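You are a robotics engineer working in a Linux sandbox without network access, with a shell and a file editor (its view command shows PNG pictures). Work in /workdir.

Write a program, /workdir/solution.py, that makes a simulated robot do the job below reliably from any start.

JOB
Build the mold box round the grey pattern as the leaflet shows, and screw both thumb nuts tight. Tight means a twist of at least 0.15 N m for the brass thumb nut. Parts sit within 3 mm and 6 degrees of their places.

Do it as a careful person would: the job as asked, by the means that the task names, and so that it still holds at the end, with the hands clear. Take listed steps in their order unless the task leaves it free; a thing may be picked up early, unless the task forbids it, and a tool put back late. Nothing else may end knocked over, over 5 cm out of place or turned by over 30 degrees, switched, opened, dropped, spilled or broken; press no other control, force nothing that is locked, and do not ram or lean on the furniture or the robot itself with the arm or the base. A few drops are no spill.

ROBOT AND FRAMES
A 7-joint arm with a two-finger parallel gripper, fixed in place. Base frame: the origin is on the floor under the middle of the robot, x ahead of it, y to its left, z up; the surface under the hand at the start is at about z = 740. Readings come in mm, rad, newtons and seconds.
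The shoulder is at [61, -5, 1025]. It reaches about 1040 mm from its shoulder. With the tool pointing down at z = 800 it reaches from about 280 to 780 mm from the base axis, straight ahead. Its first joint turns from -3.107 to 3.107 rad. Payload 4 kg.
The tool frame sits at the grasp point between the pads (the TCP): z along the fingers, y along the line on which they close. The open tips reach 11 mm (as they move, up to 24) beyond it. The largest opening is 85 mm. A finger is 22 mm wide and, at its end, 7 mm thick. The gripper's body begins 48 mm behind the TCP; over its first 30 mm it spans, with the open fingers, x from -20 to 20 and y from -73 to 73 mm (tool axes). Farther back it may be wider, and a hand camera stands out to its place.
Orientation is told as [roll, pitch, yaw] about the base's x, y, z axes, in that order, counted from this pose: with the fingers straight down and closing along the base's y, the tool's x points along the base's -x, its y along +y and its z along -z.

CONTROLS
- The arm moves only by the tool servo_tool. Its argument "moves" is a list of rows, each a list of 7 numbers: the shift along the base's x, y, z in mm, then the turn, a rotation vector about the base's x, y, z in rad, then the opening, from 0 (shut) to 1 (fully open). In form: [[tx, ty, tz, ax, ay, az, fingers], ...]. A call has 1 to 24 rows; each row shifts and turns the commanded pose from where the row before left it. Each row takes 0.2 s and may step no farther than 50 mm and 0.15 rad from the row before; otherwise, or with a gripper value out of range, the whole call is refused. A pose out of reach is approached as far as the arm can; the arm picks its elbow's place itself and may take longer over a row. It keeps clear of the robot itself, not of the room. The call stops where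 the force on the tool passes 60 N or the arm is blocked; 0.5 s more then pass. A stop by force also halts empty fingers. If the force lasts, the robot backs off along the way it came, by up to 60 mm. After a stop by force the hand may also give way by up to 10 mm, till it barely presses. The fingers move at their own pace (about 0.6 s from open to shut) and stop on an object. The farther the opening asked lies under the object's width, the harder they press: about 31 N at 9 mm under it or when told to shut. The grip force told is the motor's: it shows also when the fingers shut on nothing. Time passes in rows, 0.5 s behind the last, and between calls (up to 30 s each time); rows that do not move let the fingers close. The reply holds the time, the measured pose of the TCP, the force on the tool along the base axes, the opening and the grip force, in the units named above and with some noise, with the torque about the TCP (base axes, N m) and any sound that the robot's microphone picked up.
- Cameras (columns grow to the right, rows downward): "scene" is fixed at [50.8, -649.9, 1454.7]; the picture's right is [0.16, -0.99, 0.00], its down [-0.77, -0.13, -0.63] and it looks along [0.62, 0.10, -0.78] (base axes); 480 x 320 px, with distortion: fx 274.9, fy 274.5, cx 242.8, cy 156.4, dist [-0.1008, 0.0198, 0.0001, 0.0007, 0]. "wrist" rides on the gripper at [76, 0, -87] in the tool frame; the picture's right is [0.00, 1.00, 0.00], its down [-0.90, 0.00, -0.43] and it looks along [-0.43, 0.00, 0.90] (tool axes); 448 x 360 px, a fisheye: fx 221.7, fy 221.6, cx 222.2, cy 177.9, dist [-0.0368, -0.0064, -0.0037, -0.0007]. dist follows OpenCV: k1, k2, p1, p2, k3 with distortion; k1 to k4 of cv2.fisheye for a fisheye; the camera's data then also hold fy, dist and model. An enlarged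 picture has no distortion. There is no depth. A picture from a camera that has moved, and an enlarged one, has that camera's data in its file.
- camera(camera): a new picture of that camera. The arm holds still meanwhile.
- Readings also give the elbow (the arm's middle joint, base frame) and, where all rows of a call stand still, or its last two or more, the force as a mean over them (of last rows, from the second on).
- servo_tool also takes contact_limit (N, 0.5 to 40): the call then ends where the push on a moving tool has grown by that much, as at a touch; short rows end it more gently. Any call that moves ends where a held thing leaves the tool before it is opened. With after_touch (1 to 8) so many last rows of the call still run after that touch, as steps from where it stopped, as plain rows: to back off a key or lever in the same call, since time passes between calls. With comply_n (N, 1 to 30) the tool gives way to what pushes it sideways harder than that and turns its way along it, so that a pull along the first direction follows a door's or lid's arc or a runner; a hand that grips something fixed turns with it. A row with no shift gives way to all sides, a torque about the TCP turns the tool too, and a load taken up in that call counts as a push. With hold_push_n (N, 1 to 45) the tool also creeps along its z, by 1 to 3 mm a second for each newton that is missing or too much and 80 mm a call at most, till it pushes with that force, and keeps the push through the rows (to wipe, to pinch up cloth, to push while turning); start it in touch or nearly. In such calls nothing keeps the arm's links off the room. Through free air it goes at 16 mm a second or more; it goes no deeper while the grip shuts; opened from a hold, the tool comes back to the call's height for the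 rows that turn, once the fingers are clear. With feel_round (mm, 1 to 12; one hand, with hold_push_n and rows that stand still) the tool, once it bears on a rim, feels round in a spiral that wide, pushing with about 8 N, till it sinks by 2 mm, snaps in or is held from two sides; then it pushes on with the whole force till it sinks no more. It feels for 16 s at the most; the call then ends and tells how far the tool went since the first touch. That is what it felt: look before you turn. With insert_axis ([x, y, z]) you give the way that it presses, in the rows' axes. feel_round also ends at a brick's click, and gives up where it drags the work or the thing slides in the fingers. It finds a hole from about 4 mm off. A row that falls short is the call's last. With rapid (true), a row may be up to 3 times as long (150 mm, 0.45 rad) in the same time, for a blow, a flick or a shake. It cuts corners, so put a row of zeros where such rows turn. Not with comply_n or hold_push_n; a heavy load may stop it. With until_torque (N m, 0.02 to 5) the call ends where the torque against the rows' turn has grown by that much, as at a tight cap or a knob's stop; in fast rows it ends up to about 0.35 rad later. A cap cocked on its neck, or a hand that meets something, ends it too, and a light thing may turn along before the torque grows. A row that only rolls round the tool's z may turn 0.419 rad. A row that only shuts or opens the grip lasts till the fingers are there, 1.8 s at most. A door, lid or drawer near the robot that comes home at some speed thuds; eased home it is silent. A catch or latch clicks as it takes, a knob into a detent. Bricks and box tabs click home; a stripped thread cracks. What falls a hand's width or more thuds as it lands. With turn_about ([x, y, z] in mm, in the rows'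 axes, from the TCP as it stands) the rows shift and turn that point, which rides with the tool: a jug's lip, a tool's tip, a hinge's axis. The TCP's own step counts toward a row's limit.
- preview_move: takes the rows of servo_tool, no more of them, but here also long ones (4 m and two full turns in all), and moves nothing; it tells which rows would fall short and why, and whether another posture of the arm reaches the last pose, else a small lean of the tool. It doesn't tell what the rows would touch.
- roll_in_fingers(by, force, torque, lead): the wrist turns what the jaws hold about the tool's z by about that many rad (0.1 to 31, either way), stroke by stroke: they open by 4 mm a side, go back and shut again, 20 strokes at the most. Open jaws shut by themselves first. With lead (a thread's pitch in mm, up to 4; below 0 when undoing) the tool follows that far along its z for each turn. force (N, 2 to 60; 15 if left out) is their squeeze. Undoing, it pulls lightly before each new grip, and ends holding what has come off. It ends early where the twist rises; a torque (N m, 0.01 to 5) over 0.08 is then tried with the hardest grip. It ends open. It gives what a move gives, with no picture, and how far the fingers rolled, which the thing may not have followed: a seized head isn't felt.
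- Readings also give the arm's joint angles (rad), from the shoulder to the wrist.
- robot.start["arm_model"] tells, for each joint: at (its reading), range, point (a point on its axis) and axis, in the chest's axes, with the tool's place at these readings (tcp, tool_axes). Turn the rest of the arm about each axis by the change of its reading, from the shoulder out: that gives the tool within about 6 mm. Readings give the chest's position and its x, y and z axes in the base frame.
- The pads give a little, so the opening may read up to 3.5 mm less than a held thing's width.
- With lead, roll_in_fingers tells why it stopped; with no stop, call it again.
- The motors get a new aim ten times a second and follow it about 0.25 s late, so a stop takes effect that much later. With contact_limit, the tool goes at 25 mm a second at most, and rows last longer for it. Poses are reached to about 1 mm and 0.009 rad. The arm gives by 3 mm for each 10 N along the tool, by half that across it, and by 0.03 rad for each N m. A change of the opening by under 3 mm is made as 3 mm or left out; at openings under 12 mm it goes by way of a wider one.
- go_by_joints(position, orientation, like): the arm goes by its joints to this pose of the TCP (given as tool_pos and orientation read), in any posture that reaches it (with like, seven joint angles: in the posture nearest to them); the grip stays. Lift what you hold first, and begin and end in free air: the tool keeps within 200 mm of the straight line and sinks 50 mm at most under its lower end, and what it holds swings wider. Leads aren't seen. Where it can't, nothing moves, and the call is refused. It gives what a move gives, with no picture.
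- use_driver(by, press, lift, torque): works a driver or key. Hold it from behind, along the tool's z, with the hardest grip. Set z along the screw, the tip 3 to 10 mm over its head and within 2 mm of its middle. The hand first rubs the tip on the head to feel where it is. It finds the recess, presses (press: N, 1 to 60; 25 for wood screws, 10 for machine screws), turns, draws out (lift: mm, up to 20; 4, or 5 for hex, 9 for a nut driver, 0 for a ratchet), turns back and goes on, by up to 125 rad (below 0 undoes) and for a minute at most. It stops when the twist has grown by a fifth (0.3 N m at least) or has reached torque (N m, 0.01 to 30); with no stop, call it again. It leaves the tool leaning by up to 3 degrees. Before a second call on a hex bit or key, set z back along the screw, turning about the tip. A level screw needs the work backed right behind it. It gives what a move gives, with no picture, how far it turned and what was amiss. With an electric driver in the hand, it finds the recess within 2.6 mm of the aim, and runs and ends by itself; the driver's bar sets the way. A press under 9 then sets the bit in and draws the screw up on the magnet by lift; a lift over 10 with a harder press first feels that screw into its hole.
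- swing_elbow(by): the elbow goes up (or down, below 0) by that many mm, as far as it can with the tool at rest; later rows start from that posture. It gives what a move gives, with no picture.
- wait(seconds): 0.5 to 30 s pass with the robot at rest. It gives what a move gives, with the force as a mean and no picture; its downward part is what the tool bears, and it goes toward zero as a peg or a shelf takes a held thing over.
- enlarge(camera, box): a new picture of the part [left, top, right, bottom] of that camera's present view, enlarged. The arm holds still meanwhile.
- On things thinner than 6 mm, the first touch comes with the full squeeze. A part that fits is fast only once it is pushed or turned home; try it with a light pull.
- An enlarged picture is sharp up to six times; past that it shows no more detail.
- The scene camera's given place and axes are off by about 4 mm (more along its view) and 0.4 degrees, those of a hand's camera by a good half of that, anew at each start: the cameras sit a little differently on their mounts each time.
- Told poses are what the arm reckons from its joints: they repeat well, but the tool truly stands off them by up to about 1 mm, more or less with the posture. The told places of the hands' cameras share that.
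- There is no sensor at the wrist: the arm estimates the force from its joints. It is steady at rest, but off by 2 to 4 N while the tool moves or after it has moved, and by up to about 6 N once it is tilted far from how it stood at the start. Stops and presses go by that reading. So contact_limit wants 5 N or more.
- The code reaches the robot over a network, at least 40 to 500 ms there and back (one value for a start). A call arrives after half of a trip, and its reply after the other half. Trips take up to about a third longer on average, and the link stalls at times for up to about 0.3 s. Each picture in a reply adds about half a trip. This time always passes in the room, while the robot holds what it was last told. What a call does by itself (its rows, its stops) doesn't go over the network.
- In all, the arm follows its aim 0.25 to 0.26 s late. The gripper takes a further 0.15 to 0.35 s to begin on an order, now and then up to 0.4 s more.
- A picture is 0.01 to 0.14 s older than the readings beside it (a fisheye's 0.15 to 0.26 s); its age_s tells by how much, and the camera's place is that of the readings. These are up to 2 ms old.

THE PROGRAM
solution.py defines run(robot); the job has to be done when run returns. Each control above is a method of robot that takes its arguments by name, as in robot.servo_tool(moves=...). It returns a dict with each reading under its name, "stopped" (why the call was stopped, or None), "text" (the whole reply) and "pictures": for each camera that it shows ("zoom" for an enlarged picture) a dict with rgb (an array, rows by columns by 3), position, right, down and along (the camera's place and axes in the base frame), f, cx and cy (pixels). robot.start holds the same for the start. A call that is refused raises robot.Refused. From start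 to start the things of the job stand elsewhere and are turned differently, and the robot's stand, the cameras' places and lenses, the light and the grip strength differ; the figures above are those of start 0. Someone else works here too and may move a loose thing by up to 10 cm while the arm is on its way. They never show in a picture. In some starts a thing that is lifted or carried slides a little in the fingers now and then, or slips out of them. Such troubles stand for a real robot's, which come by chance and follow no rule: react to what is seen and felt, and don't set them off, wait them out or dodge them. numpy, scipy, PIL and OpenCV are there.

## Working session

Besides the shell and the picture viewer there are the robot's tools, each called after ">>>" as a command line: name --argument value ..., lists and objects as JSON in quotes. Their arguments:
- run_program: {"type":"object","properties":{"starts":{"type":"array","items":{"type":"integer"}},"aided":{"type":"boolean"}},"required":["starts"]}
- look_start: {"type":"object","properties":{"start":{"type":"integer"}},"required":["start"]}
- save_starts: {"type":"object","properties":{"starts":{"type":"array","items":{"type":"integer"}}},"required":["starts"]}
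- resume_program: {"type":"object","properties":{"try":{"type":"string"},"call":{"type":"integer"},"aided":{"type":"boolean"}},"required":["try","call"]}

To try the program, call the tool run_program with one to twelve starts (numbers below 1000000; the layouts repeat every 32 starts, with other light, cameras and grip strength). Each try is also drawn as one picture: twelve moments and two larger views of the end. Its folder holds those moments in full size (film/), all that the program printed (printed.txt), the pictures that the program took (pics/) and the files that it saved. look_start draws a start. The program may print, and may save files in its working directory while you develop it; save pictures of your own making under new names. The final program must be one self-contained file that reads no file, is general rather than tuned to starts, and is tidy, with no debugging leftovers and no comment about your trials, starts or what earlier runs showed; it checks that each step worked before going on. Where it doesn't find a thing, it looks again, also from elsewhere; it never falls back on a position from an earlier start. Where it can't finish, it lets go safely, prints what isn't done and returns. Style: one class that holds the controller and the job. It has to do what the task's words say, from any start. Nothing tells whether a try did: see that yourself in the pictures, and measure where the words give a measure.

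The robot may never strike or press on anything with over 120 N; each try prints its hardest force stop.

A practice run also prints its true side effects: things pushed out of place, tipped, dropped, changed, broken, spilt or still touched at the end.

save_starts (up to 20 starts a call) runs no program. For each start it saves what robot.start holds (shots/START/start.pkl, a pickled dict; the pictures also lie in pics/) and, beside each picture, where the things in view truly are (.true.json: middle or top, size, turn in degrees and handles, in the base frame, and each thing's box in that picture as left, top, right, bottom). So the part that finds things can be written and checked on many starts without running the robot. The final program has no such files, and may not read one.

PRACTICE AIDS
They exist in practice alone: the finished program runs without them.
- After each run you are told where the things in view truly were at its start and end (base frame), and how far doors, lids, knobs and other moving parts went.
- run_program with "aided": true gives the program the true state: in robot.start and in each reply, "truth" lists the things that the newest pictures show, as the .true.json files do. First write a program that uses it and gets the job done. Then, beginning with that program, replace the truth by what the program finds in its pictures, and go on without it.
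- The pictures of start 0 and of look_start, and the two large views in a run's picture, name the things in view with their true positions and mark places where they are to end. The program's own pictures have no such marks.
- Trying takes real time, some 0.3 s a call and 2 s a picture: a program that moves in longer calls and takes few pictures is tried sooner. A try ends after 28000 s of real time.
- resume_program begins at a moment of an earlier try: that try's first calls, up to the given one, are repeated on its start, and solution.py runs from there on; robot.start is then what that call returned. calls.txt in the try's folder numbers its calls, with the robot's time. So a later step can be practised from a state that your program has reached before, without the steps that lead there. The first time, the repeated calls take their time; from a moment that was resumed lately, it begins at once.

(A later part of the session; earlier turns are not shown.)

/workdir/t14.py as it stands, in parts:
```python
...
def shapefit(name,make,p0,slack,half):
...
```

```bash
cd /workdir && cat > t15.py <<'E'
from t14 import *
def wall(length,slot,sign,col):
    def mk(m,p):
        S=m.wall(length,slot,sign,col); S=dict(S); E=S['edges'].copy(); q=E[:,0]
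        q[:,0]=np.where(abs(q[:,0])>length/2-2,q[:,0]*p[0]/length,np.where(abs(abs(q[:,0])-slot)<4.7,np.sign(q[:,0])*(p[3]+(abs(q[:,0])-slot)*p[4]),q[:,0])); q[:,1]*=p[1]/5; q[:,2]=-22+(q[:,2]+22)*p[2]/44
        S['edges']=E; return S
    return mk
shapefit('blue wall',wall(112,41,1,'blue'),[112,5,44,41,1],[1,1,1,1,.2],22)
shapefit('orange wall',wall(106,38,-1,'orange'),[106,5,44,38,1],[1,1,1,1,.2],22)
def bar(m,p):
    S=dict(m.bar()); E=S['edges'].copy(); q=E[:,0]; outer=(abs(q[:,0])>84)|(abs(q[:,1])>11)
    q[outer,0]*=p[0]/170; q[outer,1]*=p[1]/24; q[:,2]=-5+(q[:,2]+5)*p[2]/10; S['edges']=E; return S
shapefit('bar',bar,[170,24,10],[1,1,1],5)
E
OMP_NUM_THREADS=1 python t15.py; for s in 9 5 2 8 4; do echo "--- $s"; grep -E "grip [0-9]|examine|recover|tool went|goal|lower|picked|=== build|rest|plan" runs/013_start$s/log.txt | awk '/build blue/{p=1} /build nut/{p=0} p{print}' | grep -E "picked|grip [0-9]|onbase|went|recover|lower|FAILED" | sed -E 's/  +/ /g; s/tilt [0-9]+//' | cut -c1-120 | awk 'NR<=60' ; done | head -120
```

```text
blue wall 10
[112.13   4.51  43.65  41.23   0.96   0.11] [0.24 0.09 0.2  0.06 0.02 0.02]
orange wall 10
[105.6    4.78  44.09  37.95   0.9    0.12] [0.13 0.04 0.15 0.11 0.04 0.02]
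bar 4
[170.1   23.71  10.47   0.16] [0.11 0.05 0.24 0.05]
--- 9
 112 230 picked w 5.2 [-0. 0. 27.6] t179.7 y-0.7
 117 241 grip 41 [-0.72 -0.03 34.53] ax [3. 1.] 0.87 ERR [-0.49 0.1 1.63] y0.2 
 121 247 grip 43 [-1.6 -0.11 34.57] ax [30. 5.] 0.81 ERR [-1.44 0.48 2.47] y-0.2 
 127 256 lower True [ 0.41 -0.32 0.38]
 134 264 examine blue wall [45, 47] onbase [-2. 38.8 19.6] t2.0 y-180.0 0.70 ERR [-0.17 0.54 -0.47] y-0.5  0s
 140 275 picked w 4.9 [-0.5 0. 27.5] t179.5 y-0.2
 143 278 grip 49 [-1.43 -0.05 27.64] ax [19. 5.] 0.85 ERR [-1.26 -0.01 0.34] y0.2 
 147 285 grip 51 [-1.9 -0.07 28.27] ax [25. 5.] 0.83 ERR [-1.49 -0.29 1.87] y0.1 
 157 298 lower True [ 0.6 -0.06 1.28]
 164 306 examine blue wall [53, 55] onbase [ 0.6 38.8 17.6] t0.1 y-179.9 0.69 ERR [-0.41 0.25 -0.49] y-0.5  1s
 174 325 picked w 4.9 [-0. -0. 28.4] t179.8 y-0.2
 178 334 grip 59 [-0.72 -0.03 28.52] ax [4. 2.] 0.85 ERR [-0.38 0.02 0.32] y-0.3 
 182 342 grip 61 [-1.97 -0.06 28.32] ax [48. 5.] 0.82 ERR [-1.49 -0.01 0.52] y-0.2 
 193 355 <servo_tool> ['the tool went since the first touch: [0.4, 2.3, -2.3]'] [486.2, -460.9, 810.6]
 194 373 lower True [ 1.06 1.89 -0.8 ]
 202 384 examine blue wall [63, 65] onbase [ 0.8 -37.8 17. ] t0.4 y179.9 0.67 ERR [-0.93 0.26 -1.13] y-0.6  1s
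 212 403 picked w 4.9 [-0.1 0. 32.1] t179.7 y-180.0
 215 408 grip 69 [-0.33 0.05 32.44] ax [-3. 1.] 0.64 ERR [-0.4 -0.04 -0.26] y0.4 
 219 414 grip 71 [-0.2 0.08 32.39] ax [-3. -2.] 0.73 ERR [-0.76 -0.07 0.09] y0.4 
 228 430 lower True [ 0.22 -0.27 0.19]
 235 442 examine orange wall [73, 75] onbase [41.1 -0.1 17.5] t0.1 y89.9 0.61 ERR [-0.17 0.24 -0.59] y0.4  1s
 245 462 picked w 4.9 [-1.8 0. 31.1] t179.6 y179.7
 249 467 grip 79 [-1.91 0.09 31.38] ax [-3. -4.] 0.69 ERR [-0.43 0.76 -0.32] y0.0 
 253 473 grip 81 [-1.89 0.1 31.39] ax [-4. -4.] 0.73 ERR [-0.42 0.79 -0.31] y-0.5 
 260 487 lower True [ 0.05 0.21 -0. ]
 267 499 examine orange wall [83, 85] onbase [-40.8 -0.3 17.7] t0.3 y89.9 0.56 ERR [-0.44 -0.39 -0.34] y-0.6  1s
 277 518 picked w 23.9 [-0.6 0. 22.4] t179.7 y179.9
 280 522 grip 89 [-0.66 -0.02 22.46] ax [2. 2.] 0.83 ERR [ 0.32 -0.35 -0.35] y0.1 
 284 528 grip 91 [-0.72 -0.08 22.4 ] ax [ 0. -3.] 0.79 ERR [-0.02 -0.02 -0.09] y-0.5 
 292 541 lower True [ 0.54 -0.21 0.58]
 299 550 examine bar [93, 95] onbase [ 0.6 -0.5 44.9] t1.7 y-0.0 0.78 ERR [-0.08 0.35 -0.14] y-0.6  1s
--- 5
 86 160 picked w 4.8 [ 1.7 -0. 26.9] t180.0 y-179.9
 89 164 grip 34 [ 1.4 0. 26.82] ax [5. 2.] 0.86 ERR [-0.42 -0.17 0.43] y-0.1 
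 93 171 grip 36 [-0.67 0.3 29.62] ax [43. -3.] 0.81 ERR [-2.89 0.73 3.01] y-0.3 
 103 183 lower True [-0.03 -0.11 -1.14]
 111 193 examine blue wall [38, 40] onbase [-2.7 38.4 19.6] t2.0 y0.2 0.69 ERR [-0.11 0.52 -0.72] y0.1  1s
 117 202 picked w 4.8 [ 0.1 0. 27.6] t179.9 y179.8
 120 206 grip 42 [-0.56 0.04 27.45] ax [-2. 2.] 0.85 ERR [-1.23 -0.41 0.45] y0.4 
 124 212 grip 44 [-2.63 0.16 30.05] ax [32. 3.] 0.82 ERR [-3.2 0.29 2.85] y-0.3 
 134 224 lower True [ 0.73 -0.17 -1.14]
 141 232 examine blue wall [46, 48] onbase [-2. 38.4 19.8] t1.9 y-0.2 0.70 ERR [ 0.54 -0.07 -0.53] y-0.3  1s
 147 242 picked w 4.8 [ 0.9 0. 28.5] t179.9 y179.9
 150 245 grip 50 [ 0.37 0. 28.64] ax [1. 4.] 0.88 ERR [-1.28 -0.4 0.62] y-0.4 
 154 251 grip 52 [ 0.01 -0.02 29.07] ax [7. 6.] 0.82 ERR [-1.85 -0.01 0.76] y-0.5 
 164 263 lower True [ 0.54 0.2 -0.59]
 171 272 examine blue wall [54, 56] onbase [-0.6 38.5 17.4] t0.6 y0.0 0.71 ERR [ 0.52 0.35 -0.89] y-0.1  0s
 181 286 picked w 4.8 [-0.6 0. 27.5] t179.9 y179.7
 184 291 grip 60 [-0.9 0.07 27.74] ax [1. 3.] 0.86 ERR [-0.63 0.28 -0.25] y-0.5 
 188 297 grip 62 [-1.01 -0.03 27.91] ax [6. 6.] 0.81 ERR [-0.96 -0.32 0.9 ] y-0.5 
 198 309 lower True [ 0.21 -0.24 -0.33]
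 205 317 examine blue wall [64, 66] onbase [ -0.4 -37.9 17.7] t0.3 y-0.1 0.66 ERR [ 0.22 0.38 -0.58] y-0.2  1s
 215 336 picked w 4.8 [-0.2 0. 31.3] t179.8 y179.9
 218 341 grip 70 [-0.56 0.06 31.66] ax [-1. -2.] 0.63 ERR [-0.23 -0.85 -0.04] y-0.5 
 222 346 grip 72 [-0.46 0.03 31.88] ax [-2. 0.] 0.71 ERR [-0.27 -0.31 -0.32] y-0.5 
 229 359 lower True [-0.03 -0.13 0.6 ]
 236 370 examine orange wall [74, 76] onbase [40.7 -0.3 17.9] t0.2 y90.0 0.79 ERR [ 0.05 -0.25 -0.34] y-0.1  1s
 246 388 picked w 4.8 [-1.7 0. 31. ] t179.9 y179.9
 249 392 grip 80 [-1.85 0.03 31.29] ax [-3. 0.] 0.69 ERR [ 0.27 -0.82 0.59] y-0.5 
 253 398 grip 82 [-1.83 0.01 31.43] ax [-3. 1.] 0.73 ERR [-0.35 -0.47 0.43] y-0.5 
 264 414 lower True [-0.09 -0.24 0.26]
 271 426 examine orange wall [84, 86] onbase [-41.3 -0.4 17.6] t0.0 y90.0 0.46 ERR [ 0.03 -0.27 -0.69] y-0.1  1s
 282 445 picked w 24.4 [ 1.1 0. 21.2] t177.5 y-179.8
 285 450 grip 90 [ 0.28 -0.01 21.32] ax [ -1. -51.] 0.82 ERR [-1.35 0.12 0.59] y-0.1 
 289 454 grip 92 [ 0.22 -0.06 21.33] ax [ -1. -53.] 0.80 ERR [-0.84 -0.29 0.01] y0.3 
 300 468 <servo_tool> ['the tool went since the first touch: [1.4, 0.7, -2.2]', 'stopped in row 2: it sank and bears aga
 301 484 lower True [ 1.9 0.15 -0.42]
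 308 493 examine bar [94, 96] onbase [ 0.6 -0.4 45.4] t3.1 y-0.0 0.78 ERR [-0.19 0.45 0.16] y-0.1  1s
--- 2
 68 144 picked w 4.8 [-0.8 0. 28.8] t179.9 y0.2
 71 149 grip 24 [-1.98 0.07 28.96] ax [7. 2.] 0.84 ERR [-0.93 -0.61 1.86] y0.5 
 75 156 grip 26 [-2.3 0.11 29.38] ax [11. -0.] 0.81 ERR [-1.7 -0.65 1.48] y0.6 
 81 164 lower True [-0.08 0.04 0.78]
 88 172 examine blue wall [28, 30] onbase [ 1.2 38.8 18.8] t1.9 y-0.1 0.65 ERR [-1.15 -0.27 -1.81] y0.1  1s
 94 183 picked w 4.8 [-1.4 0. 26.9] t180.0 y0.0
 97 186 grip 32 [-2.06 0.12 26.6 ] ax [2. 1.] 0.85 ERR [-0.3 -0.82 1.1 ] y0.5 
 101 193 grip 34 [-4.12 -0.03 29.13] ax [36. 1.] 0.83 ERR [-3.01 -0.77 3.93] y0.7 
 111 206 lower True [ 0.3 0.32 -1.28]
 118 214 examine blue wall [36, 38] onbase [ 2.6 38.7 18.9] t1.9 y-0.1 0.64 ERR [-1.21 -0.73 -1.69] y-0.0  1s
 125 226 picked w 4.8 [ 0.4 0. 28.4] t179.9 y0.1
 128 229 grip 40 [-0.16 0.13 28.12] ax [2. 1.] 0.84 ERR [-0.53 -0.89 1.31] y0.1 
 132 236 grip 42 [-2.17 -0.07 30.68] ax [37. 3.] 0.82 ERR [-3.24 -0.79 3.88] y0.4 
 142 248 lower True [ 0.75 0.66 -0.06]
 149 256 examine blue wall [44, 46] onbase [ 1.5 38.6 18.9] t1.8 y-0.0 0.65 ERR [-1. -0.84 -1.71] y0.1  0s
 155 266 picked w 4.8 [-0.2 0. 27.8] t179.8 y-0.1
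 158 270 grip 48 [-0.98 0.16 27.31] ax [2. 2.] 0.82 ERR [-0.58 -0.56 1.81] y0.1 
 162 277 grip 50 [-3.24 -0.11 29.93] ax [39. 4.] 0.83 ERR [-2.94 -0.86 4.63] y0.3 
 172 289 lower True [-0.19 0.01 -1.45]
 179 297 examine blue wall [52, 54] onbase [ 2.3 38.6 18.5] t1.9 y-0.2 0.64 ERR [-1.21 0.08 -2.03] y-0.0  1s
 185 308 picked w 4.8 [-0.5 0. 27.8] t179.7 y0.0
 188 311 grip 56 [-1.29 0.13 27.6 ] ax [5. 1.] 0.86 ERR [-1.07 -0.34 1.6 ] y0.1 
 192 318 grip 58 [-1.53 0.09 27.78] ax [10. 1.] 0.81 ERR [-1.53 -0.31 1.98] y0.2 
 200 328 lower True [ 0.26 -0.48 -1.31]
 207 337 examine blue wall [60, 62] onbase [ 0.2 38.7 17. ] t0.3 y-0.0 0.66 ERR [-1.25 -0.39 -1.58] y0.1  1s
 217 352 picked w 4.8 [-0.4 0. 28.2] t179.8 y-0.1
 220 357 grip 66 [-1.47 0.03 28.32] ax [11. 1.] 0.83 ERR [-0.9 -0.62 1.62] y0.0 
 224 364 grip 68 [-1.91 0.05 28.76] ax [21. 1.] 0.83 ERR [-1.9 -0.77 1.66] y0.2 
 234 376 lower True [ 0.26 -0.55 -1.31]
 242 386 examine blue wall [70, 72] onbase [ 0.2 -37.7 17. ] t0.2 y0.0 0.65 ERR [-1.01 -0.27 -1.56] y0.2  1s
 252 405 picked w 4.8 [-0.2 0. 31.7] t179.8 y-0.2
 255 410 grip 76 [-0.39 0.17 31.71] ax [1. 0.] 0.48 ERR [-0.46 -0.12 0.01] y0.0 
 259 416 grip 78 [-0.53 0.08 31.98] ax [3. 3.] 0.53 ERR [-1.11 0.09 -0.22] y0.0 
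 270 432 <servo_tool> ['the tool went since the first touch: [-3.6, 1.3, -0.7]'] [634.1, 61.9, 814.4]
 271 451 lower True [-3.29 0.98 0.1 ]
 279 463 examine orange wall [80, 82] onbase [41. -0.3 18. ] t0.1 y-90.0 0.68 ERR [-0.89 -0.9 -0.62] y-0.0  1s
 289 482 picked w 4.8 [ 0.2 -0. 32.8] t179.9 y0.1
 292 487 grip 86 [-0.31 -0.05 32.84] ax [3. 9.] 0.60 ERR [-0.81 -0.42 0.85] y0.3 
 296 492 grip 88 [-0.13 0.07 32.74] ax [2. 4.] 0.63 ERR [-1.37 0.02 0.93] y0.3 
 301 503 lower True [-0.09 -0.06 -0.06]
 309 516 examine orange wall [90, 92] onbase [-41.4 -0.1 17.7] t0.1 y-89.8 0.53 ERR [-0.9 0.18 -0.86] y0.2  1s
 319 535 picked w 23.9 [ 0.2 0. 20.2] t179.6 y0.2
 322 540 grip 96 [ 0.13 0.04 20.25] ax [6. 2.] 0.77 ERR [-0.28 0.14 0.15] y0.0 
 326 546 grip 98 [-0.56 0. 20.3 ] ax [-1. 10.] 0.76 ERR [-0.74 -0.88 1. ] y0.0 
 335 558 <servo_tool> ['the tool went since the first touch: [-1.6, 0.2, -2.2]', 'stopped in row 2: it sank and bears ag
 336 574 lower True [-1.01 -0.19 -0.71]
 343 584 examine bar [100, 102] onbase [ 0.1 0.9 44.7] t0.7 y-0.0 0.64 ERR [-0.44 -0.66 -0.92] y-0.1  1s
--- 8
 99 194 picked w 4.8 [-0.2 0. 27.3] t179.8 y0.2
 103 203 grip 32 [-0.98 -0.1 27.28] ax [5. 2.] 0.83 ERR [-0.36 0.52 0.38] y0.3 
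```

```bash
cd /workdir && wc -l parts/*.py && cat parts/00_head.py parts/05_tools.py parts/07_shapes.py parts/10_motion.py
```

```text
   75 parts/00_head.py
   57 parts/05_tools.py
  112 parts/07_shapes.py
  200 parts/10_motion.py
  288 parts/20_see.py
  258 parts/30_find.py
  261 parts/40_grip.py
   65 parts/45_insert.py
   95 parts/50_job.py
 1411 total
"""Builds the mold box of the leaflet: pattern, blue walls, orange walls, clamp bar, thumb nuts, pouring cone.

Things are found by fitting their known shapes to the edges in the hand camera's pictures.
Lengths are in mm and angles in rad; a pose is a 4 x 4 matrix in the robot's base frame.
"""
from itertools import product

import cv2
import numpy as np
from scipy.spatial import ConvexHull
from scipy.spatial.transform import Rotation

TURN = 2 * np.pi
UP = np.array([0.0, 0.0, 1.0])
DOWN = np.diag([-1.0, 1.0, -1.0])      # the tool's axes at orientation [0, 0, 0]

TABLE = 740.0                          # the table's height, until it has been felt
BOARD = 9.0                            # the project board's thickness
STUD = 72.0                            # the studs' distance from the base's middle
SHARP = 0.8                            # faces whose normals agree less than this meet in a visible edge
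THREAD = 6.6                           # how far a nut screws down from where it first rests on its stud
TWIST = 0.25                           # N m to which the nuts are tightened

# The logarithms of red over green and of green over blue.
COLOURS = {"grey": (0.01, 0.01), "black": (-0.01, -0.12), "brown": (0.15, 0.15), "wood": (0.09, 0.27),
           "blue": (-0.53, -0.43), "orange": (0.55, 0.58), "brass": (0.17, 0.65)}

# The parts in the leaflet's order.
#   seats: x, y, z and heading of the part's middle, from the middle of the base's top
#   entry: how far over its seat it first meets anything
#   width, waist: its size along its y, by which it is put in, and the point that is then between the fingers
#   depths, asides: how far the fingertips may go past that point and stand beside it, the best first
#   across: the turn that takes its y to a second line by which it can be gripped, and its size along that
#   lies: the directions in it that may point up when it is not upright, and how many turns it then needs
WALL = dict(width=5, waist=(24, 0, 14), across=((TURN / 4, 0, 0), 44),
            lies={(1, 0, 0): 1, (0, 1, 0): 2, (0, 0, -1): 2})
PARTS = {
    "pattern": dict(seats=[(0, 0, 4, 0)], entry=4, width=48.5, waist=(0, 0, 2.5), depths=(4.5, 2.5, 0.5, -0.5),
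                    asides=(0,), across=((0, 0, TURN / 4), 56), lies={(0, 1, 0): 1, (0, 0, -1): 2}),
    "blue wall": dict(WALL, seats=[(0, y, 18, 0) for y in (38, -38)], entry=4, depths=(10, 6), asides=(0, 12, -12)),
    "orange wall": dict(WALL, seats=[(x, 0, 18, TURN / 4) for x in (41, -41)], entry=44, depths=(6, 4), asides=(0,)),
    "bar": dict(seats=[(0, 0, 45.4, 0)], entry=23.6, width=24, waist=(0, 0, 0), depths=(3.5, 2.5, 1.5, 0.5, -0.5, -1.5),
                asides=(0, 18, -18, 36, -36), lies={}),
    "nut": dict(seats=[(x, 0, 57.4 + THREAD, 0) for x in (STUD, -STUD)], entry=7, width=28, waist=(0, 0, 2.5),
                depths=(6, 4, 2), asides=(0,), lies={(0, 1, 0): 1, (0, 0, -1): 2}),
    "cone": dict(seats=[(0, 0, 56.4, 0)], entry=12, width=36, waist=(0, 0, 13), depths=(7, 5, 3), asides=(0,),
                 lies={(0, 0.91, 0.42): 1, (0, 1, 0): 1.2, (0, 0, -1): 2}),
}


class MoldBoxBuilder:
    def __init__(self, robot):
        self.robot = robot
        self.take(robot.start)
        self.aim = self.at                 # the commanded pose
        self.opening = min(1.0, self.width / 85.0)
        arm = robot.start["arm_model"]
        joints = np.array(arm["point"])
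        self.shoulder = np.array(robot.start["chest position"]) + [*joints[0, :2], joints[1, 2]]
        self.arm_length = np.linalg.norm(joints[3] - joints[1]) + np.linalg.norm(joints[5] - joints[3])
        self.hand_length = np.linalg.norm(arm["tcp"] - joints[5])
        self.lens = np.linalg.inv(self.at) @ self.told(robot.start["pictures"]["wrist"])
        self.mount = np.zeros(6)           # how the hand's camera sits off its told place
        self.cast = np.zeros(2)            # its colour cast
        self.hands, self.ups = {}, {}
        self.shapes = self.make_shapes()
        self.table = TABLE
        self.board = self.base = None
        self.fixtures = []                 # name and pose of the racks and the holder
        self.loose = {name: [] for name in PARTS}    # the poses at which parts seem to lie, the likeliest first
        self.built = {}                    # (name, seat number): the part's pose on the base
        self.astray = set()                # the kinds of which one may lie any way up
        self.held = None                   # name and pose in the tool's frame
        self.gripped = 0.0                 # the opening at which the fingers closed on it
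        self.tight = set()
    # ------------------------------------------------------------------ geometry

    @staticmethod
    def unit(vector):
        return vector / np.maximum(np.linalg.norm(vector, axis=-1, keepdims=True), 1e-12)

    @staticmethod
    def turn(vector):
        return cv2.Rodrigues(np.array(vector, float))[0]

    @staticmethod
    def pose(point, axes=np.eye(3)):
        pose = np.eye(4)
        pose[:3, :3], pose[:3, 3] = axes, point
        return pose

    @staticmethod
    def carried(pose, points):
        return points @ pose[:3, :3].T + pose[:3, 3]

    @staticmethod
    def ring(count, phase=0.0):
        angles = phase + np.arange(count) * TURN / count
        return np.c_[np.cos(angles), np.sin(angles), np.zeros(count)]

    @staticmethod
    def apart(a, b):
        """The distance and the angle between two poses."""
        cosine = (np.trace(a[:3, :3].T @ b[:3, :3]) - 1) / 2
        return np.linalg.norm(a[:3, 3] - b[:3, 3]), np.arccos(np.clip(cosine, -1, 1))

    def shifted(self, pose, shift):
        return self.pose(pose[:3, 3] + shift, pose[:3, :3])

    def nudge(self, change):
        return self.pose(change[:3], self.turn(change[3:]))

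    def told(self, picture):
        """A camera's pose as the robot tells it."""
        axes = np.array([picture["right"], picture["down"], picture["along"]], float).T
        return self.pose(picture["position"], Rotation.from_matrix(axes).as_matrix())

    @staticmethod
    def project(view, points):
        """The pixels at which a view shows the points."""
        x, y, z = ((points - view["eye"][:3, 3]) @ view["eye"][:3, :3]).T
        k = view.get("dist", np.zeros(5))
        if view.get("model") == "fisheye":
            radius = np.hypot(x, y) + 1e-9
            angle = np.arctan2(radius, z)
            scale = angle * np.polyval([k[3], k[2], k[1], k[0], 1], angle ** 2) / radius
        else:
            scale = 1 / np.maximum(z, 1e-3)
            square = np.minimum((x * x + y * y) * scale ** 2, 4)
            scale = scale * (1 + k[0] * square + k[1] * square ** 2)
        return np.c_[view["cx"] + view["f"] * x * scale, view["cy"] + view.get("fy", view["f"]) * y * scale]


    # ------------------------------------------------------------------ shapes

    def prism(self, polygon, heights, scales=(1, 1), spacing=3.0, axes=np.eye(3), centre=(0, 0, 0), rims=(0, 1, 2)):
        """A body's edges (point, direction, the two faces' normals), skin (point, normal) and hull (planes)."""
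        flat = np.array(polygon, float)[:, :2]
        loops = [np.c_[flat * scale, np.full(len(flat), z)] @ axes.T + centre for z, scale in zip(heights, scales)]
        sides = [self.unit(np.cross(np.roll(low, -1, 0) - low, high - low)) for low, high in zip(loops, loops[1:])]
        faces = [np.tile(-axes[:, 2], (len(flat), 1)), *sides, np.tile(axes[:, 2], (len(flat), 1))]
        lines = [line for low, high, side in zip(loops, loops[1:], sides)
                 for line in zip(low, high, side, np.roll(side, 1, 0))]
        lines += [line for k, loop in enumerate(loops) if k in rims
                  for line in zip(loop, np.roll(loop, -1, 0), faces[k], faces[k + 1])]
        edges, skin = [], []
        for a, b, n, m in lines:
            count = max(1, round(np.linalg.norm(b - a) / spacing))
            for point in a + (b - a) * (np.arange(count)[:, None] + 0.5) / count:
                edges.append((point, self.unit(b - a), n, m))
                if n @ m < SHARP:
                    skin += [(point - 1.6 * self.unit(q - p * (p @ q)), p) for p, q in ((n, m), (m, n))]
        corners = np.concatenate(loops)
        planes = np.unique(ConvexHull(corners).equations.round(6), axis=0)
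        return dict(edges=np.array(edges), skin=np.array(skin), hulls=[planes], corners=corners)

    def block(self, length, width, *heights, **options):
        outline = np.array([[1, 1], [-1, 1], [-1, -1], [1, -1]]) * [length / 2, width / 2]
        return self.prism(outline, heights, **options)

    def disc(self, radius, *heights, **options):
        return self.prism(self.ring(32 if radius > 10 else 16) * radius, heights, **options)

    @staticmethod
    def mouth(body, end=1):
        """The upper (end 1) or lower (end -1) rim of a body, as the mouth of a hole."""
        edges = body["edges"][(end * body["edges"][:, 2:, 2] > 0.9).any(1)]
        edges[:, 2:, :2] *= -1
        return dict(edges=edges, skin=body["skin"][:0], hulls=[], corners=body["corners"][:0])

    @staticmethod
    def joined(*pieces, **facts):
        shape = {key: np.concatenate([piece[key] for piece in pieces]) for key in ("edges", "skin", "corners")}
        shape["hulls"] = [hull for piece in pieces for hull in piece["hulls"]]
        shape["radius"] = np.linalg.norm(shape["corners"], axis=1).max()
        return dict(shape, **facts)

    def wall(self, length, slot, sign, colour):
        """A wall along x with two slots, open upward (sign 1) or downward (sign -1)."""
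        outline = [(-length / 2, -22), (length / 2, -22), (length / 2, 22)]
        for x in (slot, -slot):
            side = [(4.65, 22), (3.15, 20.5), (3.15, -0.7)]
            outline += [(x + u, z) for u, z in side] + [(x - u, z) for u, z in side[::-1]]
        body = self.prism(outline + [(-length / 2, 22)], (-2.5, 2.5), spacing=2, axes=self.turn([sign * TURN / 4, 0, 0]))
        end = length / 2 - slot - 3.15
        filling = [self.block(length, 5, *sorted((-22 * sign, -0.7 * sign))), self.block(2 * slot - 6.3, 5, -22, 22)]
        filling += [self.block(end, 5, -22, 22, centre=(x * (length - end) / 2, 0, 0)) for x in (-1, 1)]
        return self.joined(dict(body, hulls=self.joined(*filling)["hulls"]), colour=colour, folds=2)

    def bar(self):
        """The clamp bar; its end holes can be seen through."""
        holes = [self.disc(radius, -5, 5, centre=(x, 0, 0)) for x, radius in ((-STUD, 3.55), (0, 6.6), (STUD, 3.55))]
        filling = [self.block(170, 8.4, -5, 5, centre=(0, y, 0)) for y in (-7.8, 7.8)]
        filling += [self.block(length, 24, -5, 5, centre=(x, 0, 0)) for x, length in ((-80.3, 9.4), (0, 136.8), (80.3, 9.4))]
        body = dict(self.block(170, 24, -5, 5, spacing=4), hulls=self.joined(*filling)["hulls"])
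        return self.joined(body, *map(self.mouth, holes), self.mouth(holes[0], -1), self.mouth(holes[2], -1),
                           colour="black", folds=2)

    def make_shapes(self):
        """The things of the job, each about its middle; the base and the board about the middle of their tops."""
        hollows = [self.block(113.4, 6.3, -4, 0, centre=(0, y, 0), spacing=7) for y in (-38, 38)]
        hollows += [self.block(6.3, 107.4, -4, 0, centre=(x, 0, 0), spacing=7) for x in (-41, 41)]
        hollows += [self.prism(self.ring(6) * 29.04, (-4, 0), spacing=6)]
        studs = [self.disc(*size, centre=(x, 0, 0), rims=[1], spacing=6)
                 for x in (-STUD, STUD) for size in ((7, 0, 40.4), (3, 40.4, 63.5))]
        return {
            "board": self.joined(self.block(760, 330, -BOARD, 0, spacing=12, rims=[1]), colour="brown", folds=2),
            "base": self.joined(self.block(176, 128, -16, 0, rims=[1]), *studs, *map(self.mouth, hollows),
                                colour=None, folds=2),
            "pattern": self.joined(self.prism(self.ring(6) * 28.2, (-8, 8), (1, 0.975)), colour="grey", folds=6),
            "blue wall": self.wall(112, 41, 1, "blue"),
            "orange wall": self.wall(106, 38, -1, "orange"),
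            "bar": self.bar(),
            "nut": self.joined(self.disc(14.05, -2, 7), self.disc(7.5, -7, -2, rims=[0]),
                               self.mouth(self.disc(3.4, -7, 7)), colour="brass", folds=0),
            "cone": self.joined(self.disc(18, -6, 8, 18, scales=(0.5, 1, 1)), self.disc(6, -17, -6, rims=[0]),
                                self.mouth(self.disc(16, 0, 18)), colour="grey", folds=0),
            "leaflet": self.joined(self.block(900, 40, 0, 400, spacing=60, axes=self.turn([-0.5, 0, 0]))),
            "rack": self.joined(self.block(120, 14, -3, 3), colour="wood", folds=2),
            "holder": self.joined(self.block(24, 24, -5, 5), self.mouth(self.block(13, 13, 0, 5)),
                                  colour="wood", folds=4),
        }

    @staticmethod
    def tip(width):
        """How far the fingers reach beyond the TCP at an opening."""
        return np.sqrt(57 ** 2 - (width / 2 - 6) ** 2) - 32.6

    def hand(self, width):
        """The gripper's shape at an opening, in the tool's frame; its last hull is the camera."""
        width = round(width)
        if width not in self.hands:
            y, z, pieces = width / 2, self.tip(width), []
            for side in (1, -1):
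                axes = np.array([[0, 0, side], [side, 0, 0], [0, 1, 0]])
                for half, outline in ((11, [(y, z), (y, z - 38), (y + 15, z - 38), (y + 8, z - 19), (y + 7.5, z)]),
                                      (14, [(y + 3, z - 38), (y + 3, z - 52), (y + 33, z - 58), (y + 33, z - 47),
                                            (y + 15, z - 38)]),
                                      (20, [(y + 2, z - 41), (2, -83), (45, -90), (y + 33, z - 58)])):
                    pieces.append(self.prism(outline, (-half, half), axes=axes, spacing=3 if half < 12 else 6))
            pieces += [self.block(62, 90, -150, -72, spacing=9), self.disc(50, -330, -130, spacing=25),
                       self.block(70, 60, -135, -78, centre=(66, 0, 0), spacing=9)]
            self.hands[width] = self.joined(*pieces)
        return self.hands[width]
    # ------------------------------------------------------------------ the arm

    def take(self, reply):
        """Notes the readings of a reply."""
        self.reply = reply
        self.at = self.pose(reply["tool_pos"], Rotation.from_euler("xyz", reply["orientation"]).as_matrix() @ DOWN)
        self.width = reply["grip_width"]
        return reply

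    def attitude(self, tool):
        """A tool pose's lean (a rotation vector) and its heading about the vertical."""
        axis = np.cross(-UP, tool[:3, 2])
        lean = axis / max(np.linalg.norm(axis), 1e-9) * np.arccos(np.clip(-tool[2, 2], -1, 1))
        level = self.turn(-lean) @ tool[:3, :3] @ DOWN
        return lean, np.arctan2(level[1, 0], level[0, 0])

    def bearing(self, tool):
        """The direction in which the wrist lies from the shoulder."""
        wrist = tool[:3, 3] - self.hand_length * tool[:3, 2] - self.shoulder
        return np.arctan2(wrist[1], wrist[0])

    def roll(self, tool):
        """The last joint's place in its travel, 0 to 2 pi; at both ends the camera is on the robot's side."""
        return (self.attitude(tool)[1] - self.bearing(tool)) % TURN

    def stretch(self, tool):
        """How far the wrist is from the shoulder, less the arm's length."""
        return np.linalg.norm(tool[:3, 3] - self.hand_length * tool[:3, 2] - self.shoulder) - self.arm_length

    def upright(self, point, roll):
        """The tool pointing down at a point."""
        tool = self.pose(point, DOWN)
        return self.pose(point, self.turn(UP * (self.bearing(tool) + roll)) @ DOWN)

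    def within_reach(self, tool, spare=12.0):
        """The pose, leaning outward just enough for the arm to reach it."""
        out = self.unit(np.cross(tool[:3, 3] - self.shoulder, UP))
        for angle in np.arange(0, 0.9, 0.004):
            leaning = self.pose(tool[:3, 3], self.turn(out * angle) @ tool[:3, :3])
            if self.stretch(leaning) <= -spare:
                break
        return leaning

    def leaflet(self):
        """The pose of the leaflet, which leans back behind the board; its y points away from the robot."""
        away = self.board[:3, 1] * np.sign(self.board[:3, 1] @ (self.board[:3, 3] - self.shoulder))
        return self.pose(self.board[:3, 3] + away * 200, np.c_[np.cross(away, UP), away, UP])

    def off_the_leaflet(self, tool):
        """The pose, drawn toward the robot just enough to keep the hand well clear of the leaflet."""
        if self.board is None:
            return tool
        _, y, z = self.carried(np.linalg.inv(self.leaflet()) @ tool, self.hand(85)["corners"]).T
        return self.shifted(tool, -self.leaflet()[:3, 1] * max(0.0, (y - 0.5 * z).max() + 35))

    def rows(self, path):
        """The rows that take the tool from the first pose through the others."""
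        turns = [Rotation.from_matrix(b[:3, :3] @ a[:3, :3].T).as_rotvec() for a, b in zip(path, path[1:])]
        return [[float(v) for v in (*(b - a)[:3, 3], *turn, self.opening)] for a, b, turn in zip(path, path[1:], turns)]

    def follow(self, path, rest=0, **options):
        """Runs the tool through the poses, one to a row. Tells whether it got to the end."""
        path = list(path) + [path[-1]] * rest
        for first in range(0, len(path), 24):
            part = path[first:first + 24]
            rows = self.rows([self.aim] + part)
            start, self.aim = self.aim, part[-1]
            reply = self.take(self.robot.servo_tool(moves=rows, **options))
            stop = reply["stopped"] or ""
            if "row's line" in stop:
                way = self.unit(self.aim[:3, 3] - start[:3, 3])
                self.aim = self.shifted(start, way * (way @ (self.at[:3, 3] - start[:3, 3])))
            elif stop or "out of reach" in reply["text"]:
                self.aim = self.at
            else:
                continue
            return False
        return True

    def line(self, goal, step=40.0, swing=0.13, start=None):
        """Poses on the straight way to the goal."""
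        start = self.aim if start is None else start
        shift = goal[:3, 3] - start[:3, 3]
        turn = Rotation.from_matrix(goal[:3, :3] @ start[:3, :3].T).as_rotvec()
        count = int(max(np.linalg.norm(shift) / step, np.linalg.norm(turn) / swing)) + 1
        return [self.pose(start[:3, 3] + shift * s, self.turn(turn * s) @ start[:3, :3])
                for s in np.arange(1, count + 1) / count]

    def route(self, start, goal, height, step=40.0, swing=0.13):
        """Poses on the way up to a height, across and down; the wrist turns within its travel."""
        (lean0, yaw0), (lean1, _) = self.attitude(start), self.attitude(goal)
        roll = self.roll(start)
        if start is self.aim:
            roll += TURN * np.round((self.reply["joint angles"][6] + np.pi - roll) / TURN)
        yaw1 = yaw0 + self.roll(goal) - roll + self.bearing(goal) - self.bearing(start)
        a, b = (np.r_[tool[:2, 3], max(tool[2, 3], height)] for tool in (start, goal))
        across = [self.within_reach(self.pose(a + (b - a) * s, self.turn(lean0 + (lean1 - lean0) * s)
                                              @ self.turn(UP * (yaw0 + (yaw1 - yaw0) * s)) @ DOWN))
                  for s in np.linspace(0, 1, 161)]
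        fine = (self.line(across[0], 4, 0.015, start) + across + self.line(goal, 4, 0.015, across[-1]))
        path = [start]
        for tool, ahead in zip(fine, fine[1:]):
            gap, angle = self.apart(path[-1], ahead)
            if gap > step or angle > swing or (tool is across[0] and start[2, 3] < height - 3):
                path.append(tool)
        return path[1:] + [goal]

    def headroom(self):
        """The height of the TCP at which the hand, with what it holds, clears everything on the table."""
        tops = [self.carried(poses[0], self.shapes[name]["corners"])[:, 2].max()
                for name, poses in self.loose.items() if poses]
        below = 0.0
        if self.held:
            below = np.linalg.norm(self.held[1][:3, 3]) + self.shapes[self.held[0]]["radius"]
            below = min(below, 55.0) if self.held[1][2, 2] < -0.95 and self.at[2, 2] < -0.95 else below
        return max(tops + [self.table + 90]) + max(below, 24.0) + 16

    def travel(self, goal, height=0.0):
        """Takes the hand to a pose over everything on the table."""
        for _ in range(3):
            arrived = self.follow(self.route(self.aim, goal, max(height, self.headroom()), 30 if self.held else 44), 2)
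            gap, angle = self.apart(self.at, goal)
            self.check_held()
            if arrived and gap < 2.5 and angle < 0.02:
                return
            if self.reply["stopped"]:
                self.aim = self.at
                self.follow(self.line(self.within_reach(self.shifted(self.at, UP * 25))))
            elif not arrived:
                self.straighten()
            else:
                self.aim = self.at
        raise RuntimeError("the arm did not get to where it should")

    def straighten(self):
        """Brings the elbow back over the line from the shoulder to the hand."""
        self.take(self.robot.swing_elbow(by=300))
        self.aim = self.at

    def fingers(self, width):
        """Sets the opening and lets the fingers get there."""
        self.opening = float(np.clip(width / 85.0, 0, 1))
        self.follow([self.aim], 1)

    def feel(self, shift, force=6.0, step=2.0):
        """Moves straight until something is touched. Tells whether it was."""
        return not self.follow(self.line(self.shifted(self.aim, shift), step), contact_limit=force)

    def move(self, goal, step=20.0, rest=2):
        """Moves straight to a pose through free air."""
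        if not self.follow(self.line(goal, step), rest):
            self.check_held()
            raise RuntimeError("the hand was stopped on its way")
        self.check_held()

    def align(self, goal):
        """Brings the tool to a pose more finely than a single move does; each hop overcomes the dead band."""
        aim = goal
        for _ in range(4):
            self.move(self.pose(aim[:3, 3] + UP * 2.5, self.turn(UP * 0.02) @ aim[:3, :3]), rest=0)
            self.move(aim)
            shift, turn = (goal - self.at)[:3, 3], Rotation.from_matrix(goal[:3, :3] @ self.at[:3, :3].T).as_rotvec()
            if np.linalg.norm(shift[:2]) < 0.25 and abs(turn[2]) < 0.003:
                return
            aim = self.pose(aim[:3, 3] + 0.8 * shift, self.turn(0.8 * turn) @ aim[:3, :3])

    # ------------------------------------------------------------------ the hand's camera

    def eye(self, tool, mount=None):
        """The camera's pose for a tool pose."""
        return tool @ self.lens @ self.nudge(self.mount if mount is None else mount)

    def picture(self, points, margin=12.0):
        """An enlarged picture that takes in the points, with the tool pose that it was taken from."""
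        eye, fisheye = self.eye(self.at), self.robot.start["pictures"]["wrist"]
        pixels = self.project(dict(fisheye, eye=eye), points)
        rows, columns = fisheye["rgb"].shape[:2]
        low, high = pixels.min(0), pixels.max(0)
        half = np.clip((high - low).max() / 2 + margin, 37, 150)
        u, v = np.clip((low + high) / 2, half, [columns - half, rows - half])
        view = self.robot.enlarge(camera="wrist", box=[int(u - half), int(v - half), int(u + half), int(v + half)])
        view = dict(view["pictures"]["zoom"], width=self.width, held=self.held)
        view["tool"] = self.pose(self.at[:3, 3], self.told(view)[:3, :3] @ self.lens[:3, :3].T)
        view["eye"] = self.eye(view["tool"])
        return view

    def look_at(self, point, radius, distance, roll, slant=0.3):
        """Takes a picture of what lies round a point, seen clear of the fingers at that slant to the tool."""
        height = self.headroom()
        ray = np.array([-np.sin(slant), 0, np.cos(slant)])
        tool = self.upright(point, roll)
        for angle in np.arange(0, 0.9, 0.02):
            axes = self.turn(self.unit(np.cross(point - self.shoulder, UP)) * angle) @ tool[:3, :3]
            least = (height - point[2] + axes[2] @ self.lens[:3, 3]) / max(-axes[2] @ ray, 0.3)
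            goal = self.pose(point - axes @ (self.lens[:3, 3] + ray * max(distance, least)), axes)
            goal = self.off_the_leaflet(goal)
            if self.stretch(goal) < -20:
                break
        self.travel(goal)
        return self.picture(point + radius * self.ring(8) @ axes.T, 0)
```

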